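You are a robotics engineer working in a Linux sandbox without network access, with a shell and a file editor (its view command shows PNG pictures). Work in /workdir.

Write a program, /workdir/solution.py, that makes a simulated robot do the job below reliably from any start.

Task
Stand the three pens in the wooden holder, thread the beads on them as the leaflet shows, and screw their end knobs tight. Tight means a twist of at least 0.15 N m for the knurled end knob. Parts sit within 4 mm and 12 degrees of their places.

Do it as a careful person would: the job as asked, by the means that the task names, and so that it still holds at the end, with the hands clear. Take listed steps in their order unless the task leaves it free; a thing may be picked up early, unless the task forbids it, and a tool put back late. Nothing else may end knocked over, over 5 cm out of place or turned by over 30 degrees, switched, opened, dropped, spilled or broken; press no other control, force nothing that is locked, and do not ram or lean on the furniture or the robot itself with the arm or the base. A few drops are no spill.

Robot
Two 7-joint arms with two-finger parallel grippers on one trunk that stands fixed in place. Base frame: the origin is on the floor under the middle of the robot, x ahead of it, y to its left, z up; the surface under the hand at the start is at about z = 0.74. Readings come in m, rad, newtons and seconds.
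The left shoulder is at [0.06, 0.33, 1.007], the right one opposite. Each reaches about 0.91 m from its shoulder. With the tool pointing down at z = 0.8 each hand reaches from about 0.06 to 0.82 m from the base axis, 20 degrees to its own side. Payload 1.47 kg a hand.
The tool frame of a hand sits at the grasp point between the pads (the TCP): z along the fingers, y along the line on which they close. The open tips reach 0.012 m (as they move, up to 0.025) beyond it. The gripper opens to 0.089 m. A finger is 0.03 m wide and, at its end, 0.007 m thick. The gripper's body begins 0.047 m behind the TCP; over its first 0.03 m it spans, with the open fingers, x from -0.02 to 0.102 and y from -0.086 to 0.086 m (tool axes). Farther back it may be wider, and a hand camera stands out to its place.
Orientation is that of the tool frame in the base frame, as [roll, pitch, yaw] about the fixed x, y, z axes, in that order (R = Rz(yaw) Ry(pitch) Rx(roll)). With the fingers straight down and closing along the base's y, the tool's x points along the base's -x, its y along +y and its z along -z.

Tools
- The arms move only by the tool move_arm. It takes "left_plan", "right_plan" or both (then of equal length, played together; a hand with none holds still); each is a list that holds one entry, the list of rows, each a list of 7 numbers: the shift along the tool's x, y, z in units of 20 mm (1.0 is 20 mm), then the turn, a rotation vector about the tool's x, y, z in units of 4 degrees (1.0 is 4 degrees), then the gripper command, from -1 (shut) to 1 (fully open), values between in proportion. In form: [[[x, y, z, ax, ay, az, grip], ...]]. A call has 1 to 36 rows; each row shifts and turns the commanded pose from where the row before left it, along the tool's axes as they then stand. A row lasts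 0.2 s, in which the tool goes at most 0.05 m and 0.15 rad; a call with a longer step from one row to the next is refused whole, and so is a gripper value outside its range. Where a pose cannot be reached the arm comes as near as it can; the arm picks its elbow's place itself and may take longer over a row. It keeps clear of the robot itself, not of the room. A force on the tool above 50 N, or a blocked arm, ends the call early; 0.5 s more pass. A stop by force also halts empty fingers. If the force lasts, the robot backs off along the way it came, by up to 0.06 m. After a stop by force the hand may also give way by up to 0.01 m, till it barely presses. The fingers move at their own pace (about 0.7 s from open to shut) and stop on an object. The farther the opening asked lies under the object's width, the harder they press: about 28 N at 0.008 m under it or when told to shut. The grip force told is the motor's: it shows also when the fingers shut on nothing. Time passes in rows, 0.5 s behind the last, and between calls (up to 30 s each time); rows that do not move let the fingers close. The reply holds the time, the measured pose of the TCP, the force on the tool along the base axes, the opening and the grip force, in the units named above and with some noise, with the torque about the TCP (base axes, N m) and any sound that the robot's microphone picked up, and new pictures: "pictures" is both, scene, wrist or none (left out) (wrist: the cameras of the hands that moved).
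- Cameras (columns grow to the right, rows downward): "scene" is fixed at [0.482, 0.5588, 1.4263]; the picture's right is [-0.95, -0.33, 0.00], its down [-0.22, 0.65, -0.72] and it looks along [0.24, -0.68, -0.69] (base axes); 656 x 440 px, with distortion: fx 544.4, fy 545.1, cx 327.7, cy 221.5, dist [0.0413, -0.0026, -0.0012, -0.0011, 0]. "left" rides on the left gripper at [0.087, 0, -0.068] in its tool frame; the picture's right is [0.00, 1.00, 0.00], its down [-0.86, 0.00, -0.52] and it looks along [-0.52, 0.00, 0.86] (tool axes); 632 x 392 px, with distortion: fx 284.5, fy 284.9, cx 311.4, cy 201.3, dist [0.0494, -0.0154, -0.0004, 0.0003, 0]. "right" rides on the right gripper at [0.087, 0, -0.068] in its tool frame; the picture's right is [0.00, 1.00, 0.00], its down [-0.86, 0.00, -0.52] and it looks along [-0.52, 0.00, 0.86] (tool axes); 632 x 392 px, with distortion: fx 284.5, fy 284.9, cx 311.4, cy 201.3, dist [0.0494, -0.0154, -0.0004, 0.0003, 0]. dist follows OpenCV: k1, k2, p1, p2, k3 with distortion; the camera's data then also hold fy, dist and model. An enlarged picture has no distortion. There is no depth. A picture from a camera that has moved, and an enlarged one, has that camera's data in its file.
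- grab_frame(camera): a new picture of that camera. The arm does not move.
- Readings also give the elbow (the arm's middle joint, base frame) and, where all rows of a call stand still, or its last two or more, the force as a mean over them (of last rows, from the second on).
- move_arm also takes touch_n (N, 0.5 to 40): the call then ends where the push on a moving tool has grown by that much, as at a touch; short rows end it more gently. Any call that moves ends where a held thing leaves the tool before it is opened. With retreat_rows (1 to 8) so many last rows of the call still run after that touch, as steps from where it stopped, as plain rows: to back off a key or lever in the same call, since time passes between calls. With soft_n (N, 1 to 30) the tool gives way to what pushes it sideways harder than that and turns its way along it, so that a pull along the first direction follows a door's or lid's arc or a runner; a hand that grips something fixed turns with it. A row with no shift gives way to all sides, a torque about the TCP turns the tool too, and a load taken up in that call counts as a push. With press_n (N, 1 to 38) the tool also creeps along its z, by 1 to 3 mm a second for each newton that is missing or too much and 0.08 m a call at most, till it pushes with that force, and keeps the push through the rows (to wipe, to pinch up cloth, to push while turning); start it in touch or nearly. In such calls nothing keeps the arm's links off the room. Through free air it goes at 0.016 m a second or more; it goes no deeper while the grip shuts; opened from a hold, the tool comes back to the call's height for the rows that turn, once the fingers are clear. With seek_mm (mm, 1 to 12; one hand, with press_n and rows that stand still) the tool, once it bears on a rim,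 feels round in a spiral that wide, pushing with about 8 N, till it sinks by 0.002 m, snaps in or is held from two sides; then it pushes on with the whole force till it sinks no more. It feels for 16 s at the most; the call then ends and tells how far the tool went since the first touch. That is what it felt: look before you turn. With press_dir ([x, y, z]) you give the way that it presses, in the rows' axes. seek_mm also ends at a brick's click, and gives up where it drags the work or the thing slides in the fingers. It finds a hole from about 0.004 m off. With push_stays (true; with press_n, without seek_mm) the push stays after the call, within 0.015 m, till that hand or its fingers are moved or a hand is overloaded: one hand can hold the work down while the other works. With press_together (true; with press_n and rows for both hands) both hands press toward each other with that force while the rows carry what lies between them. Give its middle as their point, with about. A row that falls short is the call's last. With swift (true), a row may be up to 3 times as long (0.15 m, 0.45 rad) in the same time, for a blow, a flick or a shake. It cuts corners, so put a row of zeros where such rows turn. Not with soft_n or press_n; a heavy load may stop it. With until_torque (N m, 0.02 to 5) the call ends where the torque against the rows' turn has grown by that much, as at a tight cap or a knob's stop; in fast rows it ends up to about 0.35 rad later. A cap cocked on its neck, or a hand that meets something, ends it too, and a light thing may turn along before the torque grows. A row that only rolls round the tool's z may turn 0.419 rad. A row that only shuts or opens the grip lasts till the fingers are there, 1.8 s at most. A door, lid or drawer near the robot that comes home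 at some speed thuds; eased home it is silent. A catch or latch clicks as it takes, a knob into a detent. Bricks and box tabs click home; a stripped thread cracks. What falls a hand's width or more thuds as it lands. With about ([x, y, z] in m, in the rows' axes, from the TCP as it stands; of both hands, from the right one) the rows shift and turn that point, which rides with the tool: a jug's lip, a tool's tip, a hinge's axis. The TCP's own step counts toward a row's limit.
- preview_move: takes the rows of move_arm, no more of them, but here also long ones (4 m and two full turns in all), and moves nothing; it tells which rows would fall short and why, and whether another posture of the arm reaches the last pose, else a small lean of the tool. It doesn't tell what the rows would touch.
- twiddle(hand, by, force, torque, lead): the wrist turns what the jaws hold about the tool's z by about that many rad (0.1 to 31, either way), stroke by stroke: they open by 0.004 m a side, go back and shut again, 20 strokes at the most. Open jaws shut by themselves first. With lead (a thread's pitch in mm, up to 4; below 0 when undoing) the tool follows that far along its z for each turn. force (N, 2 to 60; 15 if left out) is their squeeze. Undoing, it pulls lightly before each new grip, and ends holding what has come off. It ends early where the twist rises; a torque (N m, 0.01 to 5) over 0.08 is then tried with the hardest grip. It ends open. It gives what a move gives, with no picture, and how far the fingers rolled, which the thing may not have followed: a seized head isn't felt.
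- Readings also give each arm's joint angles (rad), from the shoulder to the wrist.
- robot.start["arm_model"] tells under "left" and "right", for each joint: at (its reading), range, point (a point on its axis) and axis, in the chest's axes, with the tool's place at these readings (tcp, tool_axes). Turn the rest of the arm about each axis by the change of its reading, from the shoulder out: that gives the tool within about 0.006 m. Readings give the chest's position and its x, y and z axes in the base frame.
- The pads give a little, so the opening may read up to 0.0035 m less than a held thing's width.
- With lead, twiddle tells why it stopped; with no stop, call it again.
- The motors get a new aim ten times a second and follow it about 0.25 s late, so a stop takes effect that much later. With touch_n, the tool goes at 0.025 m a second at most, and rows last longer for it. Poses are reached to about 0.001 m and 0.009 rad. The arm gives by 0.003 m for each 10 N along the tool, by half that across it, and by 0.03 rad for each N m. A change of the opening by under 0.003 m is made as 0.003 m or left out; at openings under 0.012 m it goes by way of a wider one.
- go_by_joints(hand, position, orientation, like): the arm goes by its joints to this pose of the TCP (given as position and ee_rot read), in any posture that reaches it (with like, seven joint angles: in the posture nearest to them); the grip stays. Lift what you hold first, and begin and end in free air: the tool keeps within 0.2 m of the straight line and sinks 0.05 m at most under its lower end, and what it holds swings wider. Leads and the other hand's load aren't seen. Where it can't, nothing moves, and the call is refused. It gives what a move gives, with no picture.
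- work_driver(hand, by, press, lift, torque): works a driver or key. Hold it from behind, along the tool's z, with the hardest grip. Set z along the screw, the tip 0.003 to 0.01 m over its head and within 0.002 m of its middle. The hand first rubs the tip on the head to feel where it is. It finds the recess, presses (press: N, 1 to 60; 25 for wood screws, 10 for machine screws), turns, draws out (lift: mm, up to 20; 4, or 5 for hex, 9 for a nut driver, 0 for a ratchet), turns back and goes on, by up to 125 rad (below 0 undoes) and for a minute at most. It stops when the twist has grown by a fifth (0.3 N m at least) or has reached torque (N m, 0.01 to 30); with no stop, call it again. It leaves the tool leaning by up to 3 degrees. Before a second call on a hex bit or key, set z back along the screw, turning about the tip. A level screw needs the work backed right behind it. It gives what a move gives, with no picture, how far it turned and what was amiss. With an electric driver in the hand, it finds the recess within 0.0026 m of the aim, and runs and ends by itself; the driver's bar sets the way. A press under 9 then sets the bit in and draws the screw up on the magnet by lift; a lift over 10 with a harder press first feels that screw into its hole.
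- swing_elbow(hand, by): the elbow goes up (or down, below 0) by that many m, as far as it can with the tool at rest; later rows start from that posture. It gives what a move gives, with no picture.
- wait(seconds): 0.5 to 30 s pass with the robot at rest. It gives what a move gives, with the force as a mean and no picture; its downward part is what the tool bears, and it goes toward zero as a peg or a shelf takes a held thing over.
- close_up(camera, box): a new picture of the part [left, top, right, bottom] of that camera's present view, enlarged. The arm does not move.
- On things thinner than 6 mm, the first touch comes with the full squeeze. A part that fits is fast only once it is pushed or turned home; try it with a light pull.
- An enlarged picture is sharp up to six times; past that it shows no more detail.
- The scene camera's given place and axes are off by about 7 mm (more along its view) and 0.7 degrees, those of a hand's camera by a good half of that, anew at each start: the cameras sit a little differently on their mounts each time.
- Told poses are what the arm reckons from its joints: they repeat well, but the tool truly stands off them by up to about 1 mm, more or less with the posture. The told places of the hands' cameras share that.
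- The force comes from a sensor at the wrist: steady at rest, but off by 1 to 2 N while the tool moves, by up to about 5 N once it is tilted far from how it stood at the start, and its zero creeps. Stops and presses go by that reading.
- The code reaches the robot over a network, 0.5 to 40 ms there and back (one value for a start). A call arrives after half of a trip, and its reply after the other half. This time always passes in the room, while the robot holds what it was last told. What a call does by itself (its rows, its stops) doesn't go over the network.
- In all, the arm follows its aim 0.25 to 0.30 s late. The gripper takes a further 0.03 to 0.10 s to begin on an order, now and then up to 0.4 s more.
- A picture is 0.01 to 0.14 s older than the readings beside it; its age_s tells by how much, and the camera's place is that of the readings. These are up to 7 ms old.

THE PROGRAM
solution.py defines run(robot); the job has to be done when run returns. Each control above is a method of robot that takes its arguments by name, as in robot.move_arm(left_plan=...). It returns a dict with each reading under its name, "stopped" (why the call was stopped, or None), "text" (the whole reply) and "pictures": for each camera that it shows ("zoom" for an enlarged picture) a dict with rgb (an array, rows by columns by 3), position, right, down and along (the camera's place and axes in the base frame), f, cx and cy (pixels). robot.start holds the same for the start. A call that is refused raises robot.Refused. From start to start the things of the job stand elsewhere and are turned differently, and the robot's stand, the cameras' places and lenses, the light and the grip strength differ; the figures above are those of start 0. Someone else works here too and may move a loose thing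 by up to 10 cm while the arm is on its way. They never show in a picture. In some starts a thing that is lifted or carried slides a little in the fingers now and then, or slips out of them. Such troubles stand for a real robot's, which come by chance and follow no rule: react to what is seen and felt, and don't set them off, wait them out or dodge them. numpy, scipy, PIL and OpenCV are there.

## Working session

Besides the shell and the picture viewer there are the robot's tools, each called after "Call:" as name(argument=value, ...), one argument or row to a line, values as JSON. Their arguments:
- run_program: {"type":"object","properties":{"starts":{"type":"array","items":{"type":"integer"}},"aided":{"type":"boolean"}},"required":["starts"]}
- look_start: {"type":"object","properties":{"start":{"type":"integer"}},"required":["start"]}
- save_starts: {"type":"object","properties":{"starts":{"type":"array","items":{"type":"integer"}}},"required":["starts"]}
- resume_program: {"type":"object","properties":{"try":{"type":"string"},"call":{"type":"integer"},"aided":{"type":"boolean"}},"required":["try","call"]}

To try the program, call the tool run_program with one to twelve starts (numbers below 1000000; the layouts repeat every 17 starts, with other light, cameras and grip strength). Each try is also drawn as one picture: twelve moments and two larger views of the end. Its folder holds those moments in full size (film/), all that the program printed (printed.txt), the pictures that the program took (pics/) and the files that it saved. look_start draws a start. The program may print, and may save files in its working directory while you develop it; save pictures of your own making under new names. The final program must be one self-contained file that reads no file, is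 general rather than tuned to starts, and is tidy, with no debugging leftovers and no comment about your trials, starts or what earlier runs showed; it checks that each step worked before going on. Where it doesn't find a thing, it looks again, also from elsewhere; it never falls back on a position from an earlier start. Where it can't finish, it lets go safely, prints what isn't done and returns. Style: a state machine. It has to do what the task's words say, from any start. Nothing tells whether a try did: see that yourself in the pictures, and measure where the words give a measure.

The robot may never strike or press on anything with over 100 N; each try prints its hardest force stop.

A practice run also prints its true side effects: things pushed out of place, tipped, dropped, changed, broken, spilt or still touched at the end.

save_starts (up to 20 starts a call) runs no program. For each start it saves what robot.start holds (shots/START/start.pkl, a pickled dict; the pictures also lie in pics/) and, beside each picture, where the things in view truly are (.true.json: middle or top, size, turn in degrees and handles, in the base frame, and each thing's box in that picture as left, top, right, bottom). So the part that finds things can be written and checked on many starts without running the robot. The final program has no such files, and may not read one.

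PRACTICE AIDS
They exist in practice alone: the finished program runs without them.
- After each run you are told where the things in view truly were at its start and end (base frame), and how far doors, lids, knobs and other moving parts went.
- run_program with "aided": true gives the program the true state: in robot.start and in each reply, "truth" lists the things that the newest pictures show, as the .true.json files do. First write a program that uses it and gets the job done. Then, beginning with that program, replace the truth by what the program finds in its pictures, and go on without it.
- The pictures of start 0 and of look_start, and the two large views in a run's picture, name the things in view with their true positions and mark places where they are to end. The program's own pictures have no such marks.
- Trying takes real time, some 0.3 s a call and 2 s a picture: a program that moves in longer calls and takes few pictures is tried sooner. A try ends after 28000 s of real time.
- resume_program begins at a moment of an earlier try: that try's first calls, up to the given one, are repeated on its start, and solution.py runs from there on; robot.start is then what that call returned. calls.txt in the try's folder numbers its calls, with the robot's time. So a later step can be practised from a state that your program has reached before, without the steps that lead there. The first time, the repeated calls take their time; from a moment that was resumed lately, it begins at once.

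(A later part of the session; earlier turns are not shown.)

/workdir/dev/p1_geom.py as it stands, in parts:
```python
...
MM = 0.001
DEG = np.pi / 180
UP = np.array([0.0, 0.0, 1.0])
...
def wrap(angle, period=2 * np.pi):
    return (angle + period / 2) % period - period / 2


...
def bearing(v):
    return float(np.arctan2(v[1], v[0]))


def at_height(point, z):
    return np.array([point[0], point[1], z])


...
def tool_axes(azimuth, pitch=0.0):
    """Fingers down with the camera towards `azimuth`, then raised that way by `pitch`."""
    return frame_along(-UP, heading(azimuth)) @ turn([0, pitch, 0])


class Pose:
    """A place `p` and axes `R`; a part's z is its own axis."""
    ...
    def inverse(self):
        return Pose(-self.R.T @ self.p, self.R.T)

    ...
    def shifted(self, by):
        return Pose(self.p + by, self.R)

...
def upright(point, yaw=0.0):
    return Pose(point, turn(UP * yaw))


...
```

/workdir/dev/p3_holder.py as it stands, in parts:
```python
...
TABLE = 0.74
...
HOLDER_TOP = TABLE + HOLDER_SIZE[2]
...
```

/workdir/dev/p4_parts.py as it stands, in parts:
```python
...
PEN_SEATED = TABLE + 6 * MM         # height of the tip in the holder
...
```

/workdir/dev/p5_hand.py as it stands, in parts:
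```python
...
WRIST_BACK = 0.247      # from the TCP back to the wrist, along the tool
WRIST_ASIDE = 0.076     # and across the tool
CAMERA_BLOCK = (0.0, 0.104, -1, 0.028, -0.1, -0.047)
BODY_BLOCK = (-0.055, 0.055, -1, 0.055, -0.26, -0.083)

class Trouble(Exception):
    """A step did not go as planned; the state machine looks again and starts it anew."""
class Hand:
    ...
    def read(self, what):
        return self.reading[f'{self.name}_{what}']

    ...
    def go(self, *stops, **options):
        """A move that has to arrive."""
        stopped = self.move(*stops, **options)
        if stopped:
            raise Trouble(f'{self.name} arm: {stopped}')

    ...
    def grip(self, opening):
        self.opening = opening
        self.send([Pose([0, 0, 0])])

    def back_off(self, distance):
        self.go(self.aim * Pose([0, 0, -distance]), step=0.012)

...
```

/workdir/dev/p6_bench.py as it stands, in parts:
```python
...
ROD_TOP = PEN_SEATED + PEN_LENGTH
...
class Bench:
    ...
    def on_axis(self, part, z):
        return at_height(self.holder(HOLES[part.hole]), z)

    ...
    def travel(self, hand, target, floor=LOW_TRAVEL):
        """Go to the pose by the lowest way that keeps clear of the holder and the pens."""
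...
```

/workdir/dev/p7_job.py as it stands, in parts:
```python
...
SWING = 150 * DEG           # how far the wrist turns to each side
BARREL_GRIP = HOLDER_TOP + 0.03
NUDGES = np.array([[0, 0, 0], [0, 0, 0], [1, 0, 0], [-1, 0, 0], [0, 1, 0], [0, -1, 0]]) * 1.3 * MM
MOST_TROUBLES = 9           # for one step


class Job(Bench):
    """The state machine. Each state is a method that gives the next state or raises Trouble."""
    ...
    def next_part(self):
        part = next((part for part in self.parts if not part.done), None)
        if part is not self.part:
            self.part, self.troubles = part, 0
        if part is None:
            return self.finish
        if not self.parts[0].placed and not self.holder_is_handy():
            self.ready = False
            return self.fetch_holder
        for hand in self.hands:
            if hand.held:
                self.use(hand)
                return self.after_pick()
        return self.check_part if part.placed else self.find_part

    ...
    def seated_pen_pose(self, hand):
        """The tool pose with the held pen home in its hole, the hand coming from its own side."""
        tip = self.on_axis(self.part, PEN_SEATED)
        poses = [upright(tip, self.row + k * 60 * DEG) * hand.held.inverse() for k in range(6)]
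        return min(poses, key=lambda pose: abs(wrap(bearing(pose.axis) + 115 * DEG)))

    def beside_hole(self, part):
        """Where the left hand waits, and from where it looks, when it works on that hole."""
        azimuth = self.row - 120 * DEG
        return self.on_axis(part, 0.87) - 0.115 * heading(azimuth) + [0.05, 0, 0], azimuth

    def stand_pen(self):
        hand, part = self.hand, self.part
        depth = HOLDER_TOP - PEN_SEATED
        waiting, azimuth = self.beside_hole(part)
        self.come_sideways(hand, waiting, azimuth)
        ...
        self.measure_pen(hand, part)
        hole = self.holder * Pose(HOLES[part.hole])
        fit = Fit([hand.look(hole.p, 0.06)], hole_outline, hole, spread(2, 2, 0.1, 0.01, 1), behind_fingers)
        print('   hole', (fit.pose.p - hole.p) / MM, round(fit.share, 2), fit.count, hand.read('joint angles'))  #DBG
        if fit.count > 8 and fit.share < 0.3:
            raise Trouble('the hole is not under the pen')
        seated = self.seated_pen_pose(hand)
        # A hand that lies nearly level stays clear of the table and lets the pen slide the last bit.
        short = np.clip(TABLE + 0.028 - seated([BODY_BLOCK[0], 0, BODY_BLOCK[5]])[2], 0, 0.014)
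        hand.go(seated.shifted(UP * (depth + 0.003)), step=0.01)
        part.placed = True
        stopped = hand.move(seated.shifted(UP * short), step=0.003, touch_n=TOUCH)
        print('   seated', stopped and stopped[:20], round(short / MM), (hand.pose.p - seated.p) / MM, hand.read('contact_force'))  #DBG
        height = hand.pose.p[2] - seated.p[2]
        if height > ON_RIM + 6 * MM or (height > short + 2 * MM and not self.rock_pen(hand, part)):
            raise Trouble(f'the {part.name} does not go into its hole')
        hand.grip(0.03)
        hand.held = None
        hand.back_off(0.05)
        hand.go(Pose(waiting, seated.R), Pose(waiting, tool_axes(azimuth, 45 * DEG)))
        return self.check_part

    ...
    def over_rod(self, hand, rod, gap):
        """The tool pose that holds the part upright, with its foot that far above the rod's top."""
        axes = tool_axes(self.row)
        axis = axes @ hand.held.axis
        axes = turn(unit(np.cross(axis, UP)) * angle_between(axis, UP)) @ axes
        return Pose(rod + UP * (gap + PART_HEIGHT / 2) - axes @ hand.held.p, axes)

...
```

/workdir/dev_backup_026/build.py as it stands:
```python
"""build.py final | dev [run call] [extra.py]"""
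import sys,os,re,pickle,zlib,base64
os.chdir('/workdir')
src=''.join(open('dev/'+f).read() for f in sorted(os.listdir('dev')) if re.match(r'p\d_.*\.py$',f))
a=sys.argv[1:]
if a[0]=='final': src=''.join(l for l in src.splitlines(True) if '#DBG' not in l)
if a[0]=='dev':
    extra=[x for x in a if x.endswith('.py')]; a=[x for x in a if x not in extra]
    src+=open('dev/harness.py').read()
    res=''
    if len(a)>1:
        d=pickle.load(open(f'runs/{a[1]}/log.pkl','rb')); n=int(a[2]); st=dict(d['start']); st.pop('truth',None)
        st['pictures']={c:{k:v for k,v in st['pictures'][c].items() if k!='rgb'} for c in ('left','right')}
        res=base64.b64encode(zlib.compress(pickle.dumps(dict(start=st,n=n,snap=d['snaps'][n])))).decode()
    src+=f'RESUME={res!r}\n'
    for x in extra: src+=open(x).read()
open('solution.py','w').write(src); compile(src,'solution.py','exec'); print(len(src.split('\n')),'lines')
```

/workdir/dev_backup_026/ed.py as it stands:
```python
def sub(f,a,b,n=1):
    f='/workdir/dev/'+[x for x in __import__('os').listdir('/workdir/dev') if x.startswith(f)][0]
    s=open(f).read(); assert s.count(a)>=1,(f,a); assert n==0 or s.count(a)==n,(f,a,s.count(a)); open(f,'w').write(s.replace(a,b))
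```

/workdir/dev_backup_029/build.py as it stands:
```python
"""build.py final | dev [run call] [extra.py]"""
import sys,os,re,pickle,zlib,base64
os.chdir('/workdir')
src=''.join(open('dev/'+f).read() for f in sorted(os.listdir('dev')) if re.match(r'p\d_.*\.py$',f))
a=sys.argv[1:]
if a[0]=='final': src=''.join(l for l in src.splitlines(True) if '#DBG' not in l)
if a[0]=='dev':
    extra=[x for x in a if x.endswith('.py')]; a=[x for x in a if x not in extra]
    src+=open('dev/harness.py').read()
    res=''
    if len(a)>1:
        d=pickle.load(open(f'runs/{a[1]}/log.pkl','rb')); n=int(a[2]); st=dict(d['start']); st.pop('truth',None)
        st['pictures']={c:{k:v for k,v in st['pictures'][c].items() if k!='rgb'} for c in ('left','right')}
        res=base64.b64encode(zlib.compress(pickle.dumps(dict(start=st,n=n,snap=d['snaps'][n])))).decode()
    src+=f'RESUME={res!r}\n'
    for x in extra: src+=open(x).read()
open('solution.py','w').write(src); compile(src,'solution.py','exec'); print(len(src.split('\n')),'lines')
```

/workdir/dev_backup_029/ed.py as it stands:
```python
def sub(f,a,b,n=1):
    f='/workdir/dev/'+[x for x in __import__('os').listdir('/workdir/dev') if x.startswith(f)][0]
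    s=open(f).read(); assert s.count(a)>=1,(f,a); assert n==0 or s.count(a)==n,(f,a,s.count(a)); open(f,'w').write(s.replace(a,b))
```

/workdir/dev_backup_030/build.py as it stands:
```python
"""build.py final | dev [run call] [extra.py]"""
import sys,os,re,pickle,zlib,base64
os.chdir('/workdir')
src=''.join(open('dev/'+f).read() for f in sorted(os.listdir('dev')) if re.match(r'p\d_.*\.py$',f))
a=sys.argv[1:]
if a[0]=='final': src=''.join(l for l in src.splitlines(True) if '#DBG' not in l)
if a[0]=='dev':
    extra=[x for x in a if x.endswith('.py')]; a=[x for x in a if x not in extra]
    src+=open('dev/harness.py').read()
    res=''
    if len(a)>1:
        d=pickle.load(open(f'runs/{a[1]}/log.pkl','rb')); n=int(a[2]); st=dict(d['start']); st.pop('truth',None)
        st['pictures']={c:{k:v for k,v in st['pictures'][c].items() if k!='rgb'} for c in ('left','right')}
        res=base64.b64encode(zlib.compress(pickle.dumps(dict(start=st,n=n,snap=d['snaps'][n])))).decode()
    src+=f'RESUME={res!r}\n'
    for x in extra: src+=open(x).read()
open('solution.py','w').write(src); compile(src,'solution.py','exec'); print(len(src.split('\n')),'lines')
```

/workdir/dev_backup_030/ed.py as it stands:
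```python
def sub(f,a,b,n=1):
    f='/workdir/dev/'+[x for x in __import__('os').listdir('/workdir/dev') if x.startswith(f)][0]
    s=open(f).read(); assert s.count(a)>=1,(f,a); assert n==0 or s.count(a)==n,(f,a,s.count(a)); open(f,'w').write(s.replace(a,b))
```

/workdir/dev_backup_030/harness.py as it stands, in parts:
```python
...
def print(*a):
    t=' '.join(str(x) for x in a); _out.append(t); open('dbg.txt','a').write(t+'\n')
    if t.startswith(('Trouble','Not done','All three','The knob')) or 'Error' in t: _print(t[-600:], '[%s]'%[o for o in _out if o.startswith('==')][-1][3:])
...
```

View /workdir/v/a.png

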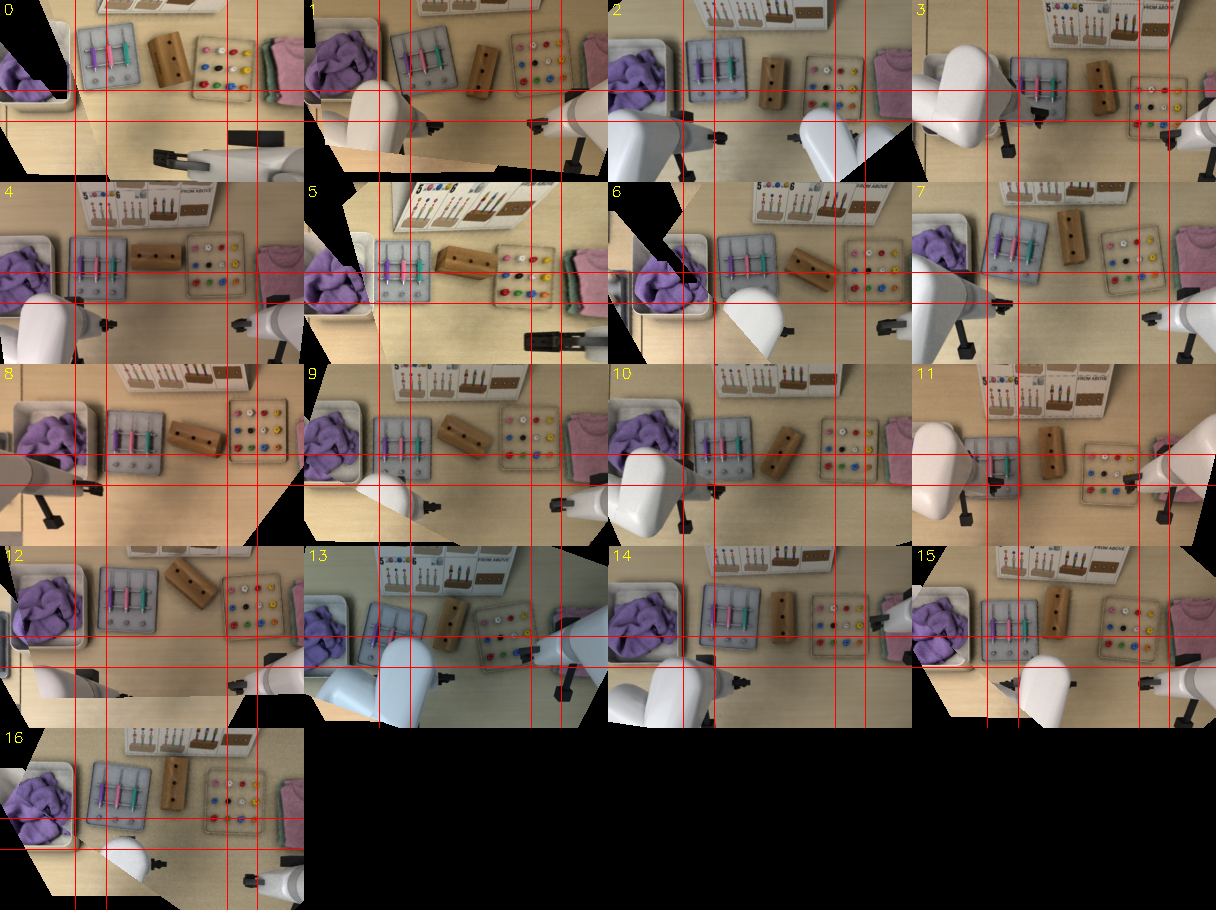

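```bash
cd /workdir && python - <<'E'
exec(open('dev/ed.py').read())
sub('p5',"""WRIST_ASIDE = 0.076     # and across the tool
""","""WRIST_ASIDE = 0.076     # and across the tool
WRIST_RADIUS = 0.043
""")
sub('p7',"""        \"\"\"The tool pose with the held pen home in its hole, the hand coming from its own side.\"\"\"
        tip = self.on_axis(self.part, PEN_SEATED)
        poses = [upright(tip, self.row + k * 60 * DEG) * hand.held.inverse() for k in range(6)]
        return min(poses, key=lambda pose: abs(wrap(bearing(pose.axis) + 115 * DEG)))
""","""        \"\"\"The tool pose with the held pen home in its hole, the hand coming from its own side.

        The barrel's corners meet those of the hole, unless the wrist would then hang low among
        the other things on the table; it is then brought over the bare strip at the front.
        \"\"\"
        pen = min((upright(self.on_axis(self.part, PEN_SEATED), self.row + k * 60 * DEG) for k in range(6)),
                  key=lambda pen: abs(wrap(bearing((pen * hand.held.inverse()).axis) + 115 * DEG)))
        for spin in np.arange(0, 46, 2) * DEG:
            pose = pen * upright([0, 0, 0], spin) * hand.held.inverse()
            wrist = pose([0, 0, -WRIST_BACK])
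            if wrist[2] + MOST_SLIDE > CLUTTER_TOP + WRIST_RADIUS or wrist[0] < BARE_STRIP - WRIST_RADIUS:
                break
        return pose
""")
sub('p7',"""        short = np.clip(TABLE + 0.028 - seated([BODY_BLOCK[0], 0, BODY_BLOCK[5]])[2], 0, 0.014)
""","""        short = np.clip(max(TABLE + 0.028 - seated([BODY_BLOCK[0], 0, BODY_BLOCK[5]])[2],
                            CLUTTER_TOP + WRIST_RADIUS - seated([0, 0, -WRIST_BACK])[2]), 0, MOST_SLIDE)
""")
sub('p7',"""        hand.back_off(0.05)
        hand.go(Pose(waiting, seated.R), Pose(waiting, tool_axes(azimuth, 45 * DEG)))
""","""        hand.go((hand.aim * Pose([0, 0, -0.035])).shifted(UP * 0.03), step=0.012)
        hand.go(Pose(waiting, seated.R), Pose(waiting, tool_axes(azimuth, 45 * DEG)))
""")
sub('p7',"""BARREL_GRIP = HOLDER_TOP + 0.03
""","""BARREL_GRIP = HOLDER_TOP + 0.03
MOST_SLIDE = 14 * MM        # how far a pen may be left to slide home by itself
CLUTTER_TOP = TABLE + 0.068
BARE_STRIP = 0.435          # the table is free of clutter up to this x
""")
sub('p7',"round(short / MM), (hand.pose.p - seated.p) / MM,","round(short / MM), round(bearing(seated.axis) / DEG), (hand.pose.p - seated.p) / MM,")
sub('p7',"""            if hand.held:
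                hand.go(hand.aim.shifted(UP * max(0.0, 0.865 - hand.aim.p[2])), step=0.008)
            if self.holder""","""            if hand.held or hand is self.left:
                hand.go(hand.aim.shifted(UP * max(0.0, (0.865 if hand.held else 0.84) - hand.aim.p[2])), step=0.008)
            if self.holder""")
E
cat > dev/x4.py <<'E'

DEV_TROUBLES=60; DEV_CLOCK=3500
_dropped=set(); _rng=np.random.default_rng(5)
_bring=Job.bring_over_rod
def _drop_bring(self,hand,part):
    if part.name not in _dropped:
        _dropped.add(part.name); f=_rng.uniform(0.15,0.9); goal=self.over_rod(hand,self.on_axis(part,ROD_TOP),0.028)
        z=_rng.uniform(0.80,0.90) if f<0.6 else 0.93
        self.travel(hand,Pose(at_height((1-f)*hand.aim.p+f*goal.p,z),hand.aim.R))
        print('   DROP at',hand.pose.p); hand.grip(0.04); hand.grip(0); raise Trouble('test drop')
    return _bring(self,hand,part)
Job.bring_over_rod=_drop_bring
E
python dev/build.py dev
```

```text
2112 lines
```

Call:
run_program(
  starts=[40,27,32,46,25,33],
  aided=true,
)

```text
start 40: the program ran to its end; ended at 1044 s after 693 calls; force stops 0; side effects: none; picture: runs/031_start40/film.png
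truly, at the start (base frame, m): wooden pen holder middle [0.617, -0.133, 0.761], turned -117.0 degrees; pink bead pen middle [0.658, 0.088, 0.758], turned 3.0 degrees; white round bead middle [0.618, -0.376, 0.752], turned -90.0 degrees; red flower bead middle [0.558, -0.284, 0.752], turned -90.0 degrees; yellow round bead middle [0.678, -0.422, 0.752], turned -90.0 degrees; teal bead pen middle [0.662, 0.032, 0.758], turned 3.0 degrees; orange round bead middle [0.558, -0.422, 0.752], turned -90.0 degrees; white flower bead middle [0.678, -0.33, 0.752], turned -90.0 degrees; blue round bead middle [0.618, -0.284, 0.752], turned -90.0 degrees; purple bead pen middle [0.655, 0.144, 0.758], turned 3.0 degrees; green round bead middle [0.558, -0.33, 0.752], turned -90.0 degrees; yellow flower bead middle [0.618, -0.422, 0.752], turned -90.0 degrees; pink round bead middle [0.678, -0.284, 0.752], turned -90.0 degrees; knurled end knob middle [0.553, 0.138, 0.752], turned 93.0 degrees; knurled end knob middle [0.556, 0.082, 0.752], turned 93.0 degrees; knurled end knob middle [0.56, 0.026, 0.752], turned 93.0 degrees
truly, at the end (base frame, m): wooden pen holder middle [0.414, 0.015, 0.761], turned -163.0 degrees; pink bead pen middle [0.468, 0.03, 0.816], turned -104.0 degrees; white round bead middle [0.468, 0.029, 0.84], turned -73.0 degrees; red flower bead middle [0.468, 0.029, 0.856], turned -9.0 degrees; yellow round bead middle [0.468, 0.029, 0.872], turned -76.0 degrees; teal bead pen middle [0.414, 0.014, 0.816], turned -104.0 degrees; orange round bead middle [0.413, 0.013, 0.84], turned -70.0 degrees; white flower bead middle [0.414, 0.013, 0.856], turned -78.0 degrees; blue round bead middle [0.414, 0.013, 0.872], turned -172.0 degrees; purple bead pen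 middle [0.361, -0.003, 0.816], turned -104.0 degrees; green round bead middle [0.362, -0.003, 0.84], turned -64.0 degrees; yellow flower bead middle [0.362, -0.004, 0.856], turned -8.0 degrees; pink round bead middle [0.362, -0.004, 0.872], turned -162.0 degrees; knurled end knob middle [0.361, -0.004, 0.888], turned -127.0 degrees; knurled end knob middle [0.468, 0.028, 0.888], turned -151.0 degrees; knurled end knob middle [0.414, 0.013, 0.888], turned -133.0 degrees
All three pens are done. [691 finish  t=1039]

start 27: the program ran to its end; ended at 1045 s after 697 calls; force stops 0; side effects: none; picture: runs/031_start27/film.png
truly, at the start (base frame, m): wooden pen holder middle [0.612, -0.017, 0.761], turned 153.0 degrees; pink bead pen middle [0.651, 0.189, 0.758], turned 4.0 degrees; white round bead middle [0.633, -0.273, 0.752], turned -91.0 degrees; red flower bead middle [0.575, -0.181, 0.752], turned -91.0 degrees; yellow round bead middle [0.692, -0.32, 0.752], turned -91.0 degrees; teal bead pen middle [0.655, 0.134, 0.758], turned 4.0 degrees; orange round bead middle [0.572, -0.318, 0.752], turned -91.0 degrees; white flower bead middle [0.694, -0.229, 0.752], turned -91.0 degrees; blue round bead middle [0.635, -0.181, 0.752], turned -91.0 degrees; purple bead pen middle [0.647, 0.245, 0.758], turned 4.0 degrees; green round bead middle [0.574, -0.226, 0.752], turned -91.0 degrees; yellow flower bead middle [0.632, -0.32, 0.752], turned -91.0 degrees; pink round bead middle [0.695, -0.182, 0.752], turned -91.0 degrees; knurled end knob middle [0.545, 0.238, 0.752], turned 94.0 degrees; knurled end knob middle [0.549, 0.182, 0.752], turned 94.0 degrees; knurled end knob middle [0.553, 0.127, 0.752], turned 94.0 degrees
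truly, at the end (base frame, m): wooden pen holder middle [0.413, 0.017, 0.761], turned -164.0 degrees; pink bead pen middle [0.467, 0.031, 0.816], turned -105.0 degrees; white round bead middle [0.466, 0.031, 0.84], turned -64.0 degrees; red flower bead middle [0.467, 0.031, 0.856], turned -11.0 degrees; yellow round bead middle [0.467, 0.031, 0.872], turned -72.0 degrees; teal bead pen middle [0.413, 0.018, 0.816], turned -105.0 degrees; orange round bead middle [0.413, 0.019, 0.84], turned -64.0 degrees; white flower bead middle [0.414, 0.019, 0.856], turned -80.0 degrees; blue round bead middle [0.414, 0.02, 0.872], turned 176.0 degrees; purple bead pen middle [0.36, 0.001, 0.816], turned -105.0 degrees; green round bead middle [0.36, 0.0, 0.84], turned -40.0 degrees; yellow flower bead middle [0.36, -0.001, 0.856], turned -83.0 degrees; pink round bead middle [0.361, -0.001, 0.872], turned 176.0 degrees; knurled end knob middle [0.361, -0.001, 0.888], turned -119.0 degrees; knurled end knob middle [0.466, 0.03, 0.888], turned -152.0 degrees; knurled end knob middle [0.413, 0.02, 0.888], turned -72.0 degrees
All three pens are done. [695 finish  t=1039]

start 32: the program ran to its end; ended at 1040 s after 703 calls; force stops 0; side effects: none; picture: runs/031_start32/film.png
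truly, at the start (base frame, m): wooden pen holder middle [0.696, 0.073, 0.761], turned 174.0 degrees; pink bead pen middle [0.663, 0.236, 0.758], turned 1.0 degrees; white round bead middle [0.641, -0.213, 0.752], turned -96.0 degrees; red flower bead middle [0.591, -0.116, 0.752], turned -96.0 degrees; yellow round bead middle [0.696, -0.265, 0.752], turned -96.0 degrees; teal bead pen middle [0.664, 0.18, 0.758], turned 1.0 degrees; orange round bead middle [0.577, -0.252, 0.752], turned -96.0 degrees; white flower bead middle [0.706, -0.175, 0.752], turned -96.0 degrees; blue round bead middle [0.651, -0.122, 0.752], turned -96.0 degrees; purple bead pen middle [0.663, 0.292, 0.758], turned 1.0 degrees; green round bead middle [0.587, -0.161, 0.752], turned -96.0 degrees; yellow flower bead middle [0.636, -0.26, 0.752], turned -96.0 degrees; pink round bead middle [0.711, -0.128, 0.752], turned -96.0 degrees; knurled end knob middle [0.561, 0.291, 0.752], turned 91.0 degrees; knurled end knob middle [0.561, 0.235, 0.752], turned 91.0 degrees; knurled end knob middle [0.562, 0.179, 0.752], turned 91.0 degrees
truly, at the end (base frame, m): wooden pen holder middle [0.415, 0.014, 0.761], turned -164.0 degrees; pink bead pen middle [0.468, 0.028, 0.816], turned -104.0 degrees; white round bead middle [0.467, 0.027, 0.84], turned -60.0 degrees; red flower bead middle [0.467, 0.027, 0.856], turned -9.0 degrees; yellow round bead middle [0.467, 0.026, 0.872], turned -75.0 degrees; teal bead pen middle [0.414, 0.013, 0.816], turned -105.0 degrees; orange round bead middle [0.414, 0.012, 0.84], turned -90.0 degrees; white flower bead middle [0.413, 0.011, 0.856], turned -87.0 degrees; blue round bead middle [0.414, 0.011, 0.872], turned 167.0 degrees; purple bead pen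 middle [0.361, -0.003, 0.816], turned -105.0 degrees; green round bead middle [0.361, -0.003, 0.84], turned -48.0 degrees; yellow flower bead middle [0.362, -0.004, 0.856], turned -11.0 degrees; pink round bead middle [0.361, -0.004, 0.872], turned -172.0 degrees; knurled end knob middle [0.466, 0.026, 0.888], turned -149.0 degrees; knurled end knob middle [0.361, -0.004, 0.888], turned -139.0 degrees; knurled end knob middle [0.413, 0.011, 0.888], turned -132.0 degrees
All three pens are done. [701 finish  t=1035]

start 46: the program ran to its end; ended at 1043 s after 708 calls; force stops 0; side effects: none; picture: runs/031_start46/film.png
truly, at the start (base frame, m): wooden pen holder middle [0.779, -0.081, 0.761], turned -130.0 degrees; pink bead pen middle [0.754, 0.135, 0.758], turned -3.0 degrees; white round bead middle [0.709, -0.318, 0.752], turned -86.0 degrees; red flower bead middle [0.642, -0.231, 0.752], turned -86.0 degrees; yellow round bead middle [0.773, -0.359, 0.752], turned -86.0 degrees; teal bead pen middle [0.751, 0.079, 0.758], turned -3.0 degrees; orange round bead middle [0.653, -0.368, 0.752], turned -86.0 degrees; white flower bead middle [0.765, -0.268, 0.752], turned -86.0 degrees; blue round bead middle [0.702, -0.226, 0.752], turned -86.0 degrees; purple bead pen middle [0.757, 0.191, 0.758], turned -3.0 degrees; green round bead middle [0.646, -0.276, 0.752], turned -86.0 degrees; yellow flower bead middle [0.713, -0.364, 0.752], turned -86.0 degrees; pink round bead middle [0.762, -0.221, 0.752], turned -86.0 degrees; knurled end knob middle [0.655, 0.196, 0.752], turned 87.0 degrees; knurled end knob middle [0.652, 0.14, 0.752], turned 87.0 degrees; knurled end knob middle [0.649, 0.084, 0.752], turned 87.0 degrees
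truly, at the end (base frame, m): wooden pen holder middle [0.413, 0.02, 0.761], turned -164.0 degrees; pink bead pen middle [0.466, 0.036, 0.816], turned -105.0 degrees; white round bead middle [0.466, 0.037, 0.84], turned -72.0 degrees; red flower bead middle [0.466, 0.037, 0.856], turned -10.0 degrees; yellow round bead middle [0.466, 0.037, 0.872], turned -77.0 degrees; teal bead pen middle [0.412, 0.02, 0.816], turned -105.0 degrees; orange round bead middle [0.411, 0.019, 0.84], turned -7.0 degrees; white flower bead middle [0.411, 0.018, 0.856], turned -80.0 degrees; blue round bead middle [0.411, 0.018, 0.872], turned -171.0 degrees; purple bead pen middle [0.359, 0.004, 0.816], turned -105.0 degrees; green round bead middle [0.359, 0.004, 0.84], turned -78.0 degrees; yellow flower bead middle [0.359, 0.003, 0.856], turned -79.0 degrees; pink round bead middle [0.359, 0.004, 0.872], turned -169.0 degrees; knurled end knob middle [0.465, 0.037, 0.888], turned -80.0 degrees; knurled end knob middle [0.411, 0.018, 0.888], turned -86.0 degrees; knurled end knob middle [0.359, 0.004, 0.888], turned -86.0 degrees
All three pens are done. [706 finish  t=1037]

start 25: the program ran to its end; ended at 1195 s after 781 calls; force stops 0; side effects: none; picture: runs/031_start25/film.png
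truly, at the start (base frame, m): wooden pen holder middle [0.663, -0.078, 0.761], turned 74.0 degrees; pink bead pen middle [0.68, 0.143, 0.758], turned -3.0 degrees; white round bead middle [0.699, -0.311, 0.752], turned -89.0 degrees; red flower bead middle [0.638, -0.22, 0.752], turned -89.0 degrees; yellow round bead middle [0.759, -0.356, 0.752], turned -89.0 degrees; teal bead pen middle [0.677, 0.087, 0.758], turned -3.0 degrees; orange round bead middle [0.639, -0.358, 0.752], turned -89.0 degrees; white flower bead middle [0.758, -0.265, 0.752], turned -89.0 degrees; blue round bead middle [0.698, -0.219, 0.752], turned -89.0 degrees; purple bead pen middle [0.682, 0.199, 0.758], turned -3.0 degrees; green round bead middle [0.638, -0.266, 0.752], turned -89.0 degrees; yellow flower bead middle [0.699, -0.358, 0.752], turned -89.0 degrees; pink round bead middle [0.758, -0.218, 0.752], turned -89.0 degrees; knurled end knob middle [0.58, 0.204, 0.752], turned 87.0 degrees; knurled end knob middle [0.578, 0.148, 0.752], turned 87.0 degrees; knurled end knob middle [0.575, 0.092, 0.752], turned 87.0 degrees
truly, at the end (base frame, m): wooden pen holder middle [0.414, 0.018, 0.761], turned 16.0 degrees; pink bead pen middle [0.361, 0.001, 0.816], turned -104.0 degrees; white round bead middle [0.361, 0.001, 0.84], turned -78.0 degrees; red flower bead middle [0.362, -0.001, 0.856], turned -11.0 degrees; yellow round bead middle [0.361, -0.001, 0.872], turned -97.0 degrees; teal bead pen middle [0.414, 0.016, 0.816], turned -44.0 degrees; orange round bead middle [0.415, 0.016, 0.84], turned -26.0 degrees; white flower bead middle [0.414, 0.014, 0.856], turned -85.0 degrees; blue round bead middle [0.414, 0.014, 0.872], turned -179.0 degrees; purple bead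 pen middle [0.468, 0.033, 0.816], turned -105.0 degrees; green round bead middle [0.469, 0.032, 0.84], turned -50.0 degrees; yellow flower bead middle [0.468, 0.031, 0.856], turned -83.0 degrees; pink round bead middle [0.469, 0.032, 0.872], turned -164.0 degrees; knurled end knob middle [0.361, -0.001, 0.888], turned -77.0 degrees; knurled end knob middle [0.414, 0.014, 0.888], turned -71.0 degrees; knurled end knob middle [0.469, 0.032, 0.888], turned -153.0 degrees
Trouble: the holder was moved. [13 fetch_holder  t=20]
Trouble: the teal pen does not go into its hole. [113 stand_pen teal pen t=183]
Trouble: the teal pen does not go into its hole. [141 stand_pen teal pen t=224]
Trouble: the teal pen has slid in the fingers. [157 stand_pen teal pen t=244]
All three pens are done. [779 finish  t=1190]

start 33: the program ran to its end; ended at 1028 s after 703 calls; force stops 0; side effects: none; picture: runs/031_start33/film.png
truly, at the start (base frame, m): wooden pen holder middle [0.722, -0.017, 0.761], turned -4.0 degrees; pink bead pen middle [0.703, 0.17, 0.758], turned -6.0 degrees; white round bead middle [0.67, -0.251, 0.752], turned -91.0 degrees; red flower bead middle [0.612, -0.159, 0.752], turned -91.0 degrees; yellow round bead middle [0.729, -0.298, 0.752], turned -91.0 degrees; teal bead pen middle [0.697, 0.115, 0.758], turned -6.0 degrees; orange round bead middle [0.609, -0.296, 0.752], turned -91.0 degrees; white flower bead middle [0.731, -0.207, 0.752], turned -91.0 degrees; blue round bead middle [0.672, -0.159, 0.752], turned -91.0 degrees; purple bead pen middle [0.709, 0.226, 0.758], turned -6.0 degrees; green round bead middle [0.611, -0.204, 0.752], turned -91.0 degrees; yellow flower bead middle [0.669, -0.298, 0.752], turned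 -91.0 degrees; pink round bead middle [0.732, -0.16, 0.752], turned -91.0 degrees; knurled end knob middle [0.608, 0.238, 0.752], turned 84.0 degrees; knurled end knob middle [0.602, 0.182, 0.752], turned 84.0 degrees; knurled end knob middle [0.595, 0.126, 0.752], turned 84.0 degrees
truly, at the end (base frame, m): wooden pen holder middle [0.412, 0.014, 0.761], turned 16.0 degrees; pink bead pen middle [0.358, -0.003, 0.816], turned -104.0 degrees; white round bead middle [0.358, -0.004, 0.84], turned -35.0 degrees; red flower bead middle [0.358, -0.004, 0.856], turned -149.0 degrees; yellow round bead middle [0.359, -0.005, 0.872], turned -77.0 degrees; teal bead pen middle [0.412, 0.014, 0.816], turned -105.0 degrees; orange round bead middle [0.412, 0.014, 0.84], turned -156.0 degrees; white flower bead middle [0.412, 0.013, 0.856], turned -82.0 degrees; blue round bead middle [0.412, 0.013, 0.872], turned 177.0 degrees; purple bead pen middle [0.466, 0.03, 0.816], turned -106.0 degrees; green round bead middle [0.465, 0.031, 0.84], turned -55.0 degrees; yellow flower bead middle [0.466, 0.03, 0.856], turned -81.0 degrees; pink round bead middle [0.466, 0.031, 0.872], turned -166.0 degrees; knurled end knob middle [0.359, -0.005, 0.888], turned -155.0 degrees; knurled end knob middle [0.466, 0.031, 0.888], turned -151.0 degrees; knurled end knob middle [0.412, 0.013, 0.888], turned -84.0 degrees
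Trouble: the rod is not in sight. [208 thread_bead green round bead t=293]
All three pens are done. [701 finish  t=1023]
```

```bash
cd /workdir && sed -n '/== .* find_part teal pen/,/find_part purple pen/p' runs/031_start25/dbg.txt | cut -c1-230; grep -B4 -A8 "rod is not" runs/031_start33/dbg.txt | cut -c1-200; grep -h seated runs/031*/dbg.txt | cut -c1-120
```

```text
== 103 find_part teal pen t=169
   candidate [0.654 0.088 0.758] [0.607 0.09  0.757] [ 0.998 -0.054  0.01 ] {'barrel': 0.99, 'cone': 0.69, 'end': 0.97, 'rod': 0.9} 0.39
== 106 pick_pen teal pen t=173
   pen [0.64  0.436 1.742] {'barrel': 0.99, 'collar': 0.56, 'cone': 0.62, 'end': 0.85, 'rod': 0.92}
   pen [-0.085  0.161  0.312] {'barrel': 0.95, 'collar': 0.89, 'cone': 0.75, 'end': 0.66, 'rod': 0.96}
== 113 stand_pen teal pen t=183
   holder moved 1.5
   [call 118 ['left hand out of reach, approached as far as the arm can: row 1']]
   elbow left [0.243, 0.4709, 1.1941] [0.251, 0.4082, 1.2221] [-0.539 -0.008 -0.09 ]
   held pen [ 0.673 -0.116 -1.146] [ 0.079 -0.316 29.787] {'barrel': 0.84, 'collar': 0.84, 'cone': 0.43, 'end': 0.62, 'rod': 0.8} 0.012
   held pen [ 0.419  0.38  -0.135] [ 0.057 -0.521 29.732] {'barrel': 0.78, 'collar': 0.79, 'cone': 0.52, 'end': 0.6, 'rod': 0.77} 0.012
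   hole [ 0.06  -0.415  0.01 ] 0.91 24 [-0.41, 0.51, 0.62, 2.283, 1.267, 1.166, -2.642]
   seated stopped in row 7 (le 1 -103 [ 0.032  0.224 22.175] [0.0, -0.2, 0.7]
   standing [-0.349  0.19   1.094] {'barrel': 0.44, 'collar': 0.36, 'end': 0.39, 'rod': 0.12} [-0.907  0.924 23.001] {'barrel': 0.56, 'collar': 0.12, 'end': 0.37, 'rod': 0.07}
   standing [-0.131 -0.181  0.421] {'barrel': 0.39, 'collar': 0.51, 'end': 0.55, 'rod': 0.11} [-0.458 -0.135 22.67 ] {'barrel': 0.48, 'collar': 0.12, 'end': 0.35, 'rod': 0.12}
   standing [-1.52  -0.285  0.45 ] {'barrel': 0.37, 'collar': 0.51, 'end': 0.69, 'rod': 0.09} [-0.603  0.825 23.897] {'barrel': 0.49, 'collar': 0.18, 'end': 0.51, 'rod': 0.05}
   standing [-1.18  -0.272  2.076] {'barrel': 0.39, 'collar': 0.44, 'end': 0.51, 'rod': 0.1} [-1.196  0.672 23.518] {'barrel': 0.54, 'collar': 0.22, 'end': 0.56, 'rod': 0.04}
   standing [-0.948 -0.47   1.635] {'barrel': 0.46, 'collar': 0.5, 'end': 0.37, 'rod': 0.07} [-1.066  0.476 23.003] {'barrel': 0.5, 'collar': 0.18, 'end': 0.61, 'rod': 0.06}
Trouble: the teal pen does not go into its hole.
== 136 recover teal pen t=214
== 141 stand_pen teal pen t=224
   [call 146 ['left hand out of reach, approached as far as the arm can: row 1']]
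   elbow left [0.244, 0.4609, 1.2009] [0.2541, 0.382, 1.2261] [-0.105 -0.417 -0.37 ]
   held pen [ 0.854 -0.653  0.602] [ 0.487  0.606 -0.302] {'barrel': 0.39, 'collar': 0.58, 'cone': 0.41, 'end': 0.53, 'rod': 0.14} 0.0136
   held pen [11.526  0.143 -4.422] [-0.178 -2.596  0.28 ] {'barrel': 0.6, 'collar': 0.36, 'cone': 0.66, 'end': 0.35, 'rod': 0.26} 0.0136
   hole [ 0.205 -0.639  0.01 ] 0.92 24 [-0.225, 0.457, 0.422, 2.286, 1.337, 1.255, -2.681]
   seated stopped in row 4 (le 3 -103 [ 0.134  0.235 34.739] [0.7, -0.7, 1.0]
Trouble: the teal pen does not go into its hole.
== 152 recover teal pen t=236
== 157 stand_pen teal pen t=244
   holder moved 1.6
   held pen [12.363  0.679 -2.638] [ 0.082 -0.307 -0.111] {'barrel': 0.04, 'collar': 0.73, 'cone': 0.16, 'end': 0.35, 'rod': 0.41} 0.0136
Trouble: the teal pen has slid in the fingers.
== 162 recover teal pen t=250
   swing left [-0.   0.   0.5  2.  -0.   1.2 -1.4] [ 0.1 -0.1 -0.   2.1  0.1  1.  -0.4] [0.0948, 0.329, 1.3029] [ 0.1 -0.6 -0.1]
== 168 lay_down teal pen t=261
   spot [0. 0. 0.] 0.0 0.048913028
== 175 find_part teal pen t=274
   candidate [0.388 0.19  0.758] [0.361 0.15  0.745] [0.496 0.868 0.003] {'barrel': 0.96, 'cone': 0.79, 'end': 0.98, 'rod': 0.92} 0.67
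== 178 pick_pen teal pen t=277
   pen [-0.554 -0.156  1.081] {'barrel': 0.99, 'collar': 0.67, 'cone': 0.67, 'end': 0.75, 'rod': 0.94}
   pen [0.442 0.59  0.229] {'barrel': 0.96, 'collar': 0.96, 'cone': 0.41, 'end': 0.67, 'rod': 0.92}
== 185 stand_pen teal pen t=288
   [call 190 ['left hand out of reach, approached as far as the arm can: row 1']]
   elbow left [0.227, 0.4591, 1.2167] [0.2351, 0.413, 1.2331] [ 0.158  0.365 -0.28 ]
   held pen [ 0.127 -0.633 -0.205] [-0.111  0.249 -0.055] {'barrel': 1.0, 'collar': 0.88, 'cone': 0.6, 'end': 0.68, 'rod': 0.96} 0.0136
   held pen [ 0.625  0.354 -0.041] [ 0.17  -0.456 -0.185] {'barrel': 0.45, 'collar': 0.86, 'cone': 0.69, 'end': 0.64, 'rod': 0.9} 0.0136
   hole [-0.143 -0.242  0.01 ] 0.93 24 [-0.468, 0.447, 0.628, 2.524, 1.733, 1.229, -2.943]
   seated stopped in row 8 (le 14 -83 [-0.468  0.096 23.091] [0.7, -0.7, 1.3]
   standing [-0.63  -1.137 -0.641] {'barrel': 0.93, 'collar': 0.85, 'end': 0.51, 'rod': 0.89} [-0.043 -0.635 21.286] {'barrel': 0.73, 'collar': 0.29, 'end': 0.17, 'rod': 0.63}
   standing [ 0.146 -0.449  0.266] {'barrel': 0.94, 'collar': 0.95, 'end': 0.32, 'rod': 0.92} [ 0.163 -0.278 21.647] {'barrel': 0.69, 'collar': 0.27, 'end': 0.36, 'rod': 0.98}
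== 207 find_part purple pen t=319
   part [ 0.484 -0.565  0.82 ] [ 611.318 -202.998  753.243] [ 0.002 -0.003  1.   ] 0.89
   part [-0.162  0.089 -0.109] [ 611.157 -202.909  753.134] [ 0.008 -0.007  1.   ] 0.97
== 208 thread_bead green round bead t=293
   rod [ 2.507 -2.185 -0.001] {'edge': 0.99, 'rod': 0.33, 'top': 0.67}
Trouble: the rod is not in sight.
== 211 recover green round bead t=297
== 213 thread_bead green round bead t=299
   rod [ 2.469 -2.207  0.006] {'edge': 0.97, 'rod': 0.92, 'top': 0.7}
   held [ 0.264 -0.346 18.201] [-0.016 -0.    18.167] [ 0.003  0.003 -1.   ] 0.84 0.0192
   held [ 0.145 -0.353 18.327] [ 0.164 -0.349 18.298] [ 0.     0.003 -1.   ] 0.83 0.0192
   miss [-0.196  0.715  2.788]
   home stopped in row 4 (ri [-0.527  0.607  1.294] [0.1, 0.2, 0.9]
   threaded [-0.838  0.687  1.419] 0.76 {'bore': 0.75, 'flat': 0.86, 'mouth': 0.85, 'rim': 0.94}
   seated None 0 -104 [0.077 0.182 0.706] [0.4, -0.7, 0.5]
   seated stopped in row 7 (le 1 -103 [ 0.032  0.224 22.175] [0.0, -0.2, 0.7]
   seated stopped in row 4 (le 3 -103 [ 0.134  0.235 34.739] [0.7, -0.7, 1.0]
   seated stopped in row 8 (le 14 -83 [-0.468  0.096 23.091] [0.7, -0.7, 1.3]
   seated None 1 -104 [0.258 0.28  0.838] [1.2, -0.9, 1.3]
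   seated stopped in row 8 (le 1 -104 [-0.097  0.416 21.503] [-2.7, 0.9, -0.1]
   seated None 0 -104 [-0.284  0.195  0.813] [-2.5, 0.6, -0.3]
   seated None 1 -104 [-0.172  0.329  0.53 ] [-2.7, 0.5, -0.1]
   seated stopped in row 7 (le 0 -104 [ 0.422  0.062 22.822] [0.3, 0.4, -0.4]
   seated None 0 -104 [-0.282  0.546  0.273] [0.1, 0.2, 1.4]
   seated None 2 -104 [0.496 1.047 2.364] [0.4, -0.2, -0.2]
   seated stopped in row 8 (le 0 -104 [-0.286 -0.112 22.595] [1.5, -3.6, 1.6]
   seated stopped in row 8 (le 2 -103 [-0.947  0.154 22.166] [1.6, -3.8, 2.2]
   seated stopped in row 8 (le 2 -103 [-0.503  0.455 21.538] [1.7, -3.3, 2.1]
   seated stopped in row 7 (le 1 -104 [ 0.174 -0.326 22.396] [0.1, -1.6, 0.3]
   seated None 2 -103 [-0.481 -0.748  1.604] [0.3, -2.1, 0.5]
   seated None 0 -103 [0.233 0.309 0.12 ] [0.2, -1.8, 0.3]
   seated stopped in row 9 (le 14 -96 [-0.114 -0.702 20.375] [0.6, -0.5, 1.2]
   seated stopped in row 9 (le 14 -84 [ 0.61  -0.586 18.726] [0.8, -0.1, 0.9]
   seated stopped in row 9 (le 14 -74 [ 0.29  -0.283 20.82 ] [1.5, -0.9, 0.4]
```

```bash
cd /workdir && wc -l dev/p*.py dev/harness.py && ls runs | tail -20 && cat dev/build.py
```

```text
   107 dev/p1_geom.py
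   315 dev/p2_view.py
   145 dev/p3_holder.py
   246 dev/p4_parts.py
   242 dev/p5_hand.py
   430 dev/p6_bench.py
   532 dev/p7_job.py
    93 dev/harness.py
  2110 total
028_start11
029_start11
030_start17
030_start18
030_start19
030_start20
030_start22
030_start24
030_start26
030_start27
030_start29
030_start31
030_start32
030_start40
031_start25
031_start27
031_start32
031_start33
031_start40
031_start46
"""build.py final | dev [run call] [extra.py]"""
import sys,os,re,pickle,zlib,base64
os.chdir('/workdir')
src=''.join(open('dev/'+f).read() for f in sorted(os.listdir('dev')) if re.match(r'p\d_.*\.py$',f))
a=sys.argv[1:]
if a[0]=='final': src=''.join(l for l in src.splitlines(True) if '#DBG' not in l)
if a[0]=='dev':
    extra=[x for x in a if x.endswith('.py')]; a=[x for x in a if x not in extra]
    src+=open('dev/harness.py').read()
    res=''
    if len(a)>1:
        d=pickle.load(open(f'runs/{a[1]}/log.pkl','rb')); n=int(a[2]); st=dict(d['start']); st.pop('truth',None)
        st['pictures']={c:{k:v for k,v in st['pictures'][c].items() if k!='rgb'} for c in ('left','right')}
        res=base64.b64encode(zlib.compress(pickle.dumps(dict(start=st,n=n,snap=d['snaps'][n])))).decode()
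    src+=f'RESUME={res!r}\n'
    for x in extra: src+=open(x).read()
open('solution.py','w').write(src); compile(src,'solution.py','exec'); print(len(src.split('\n')),'lines')
```

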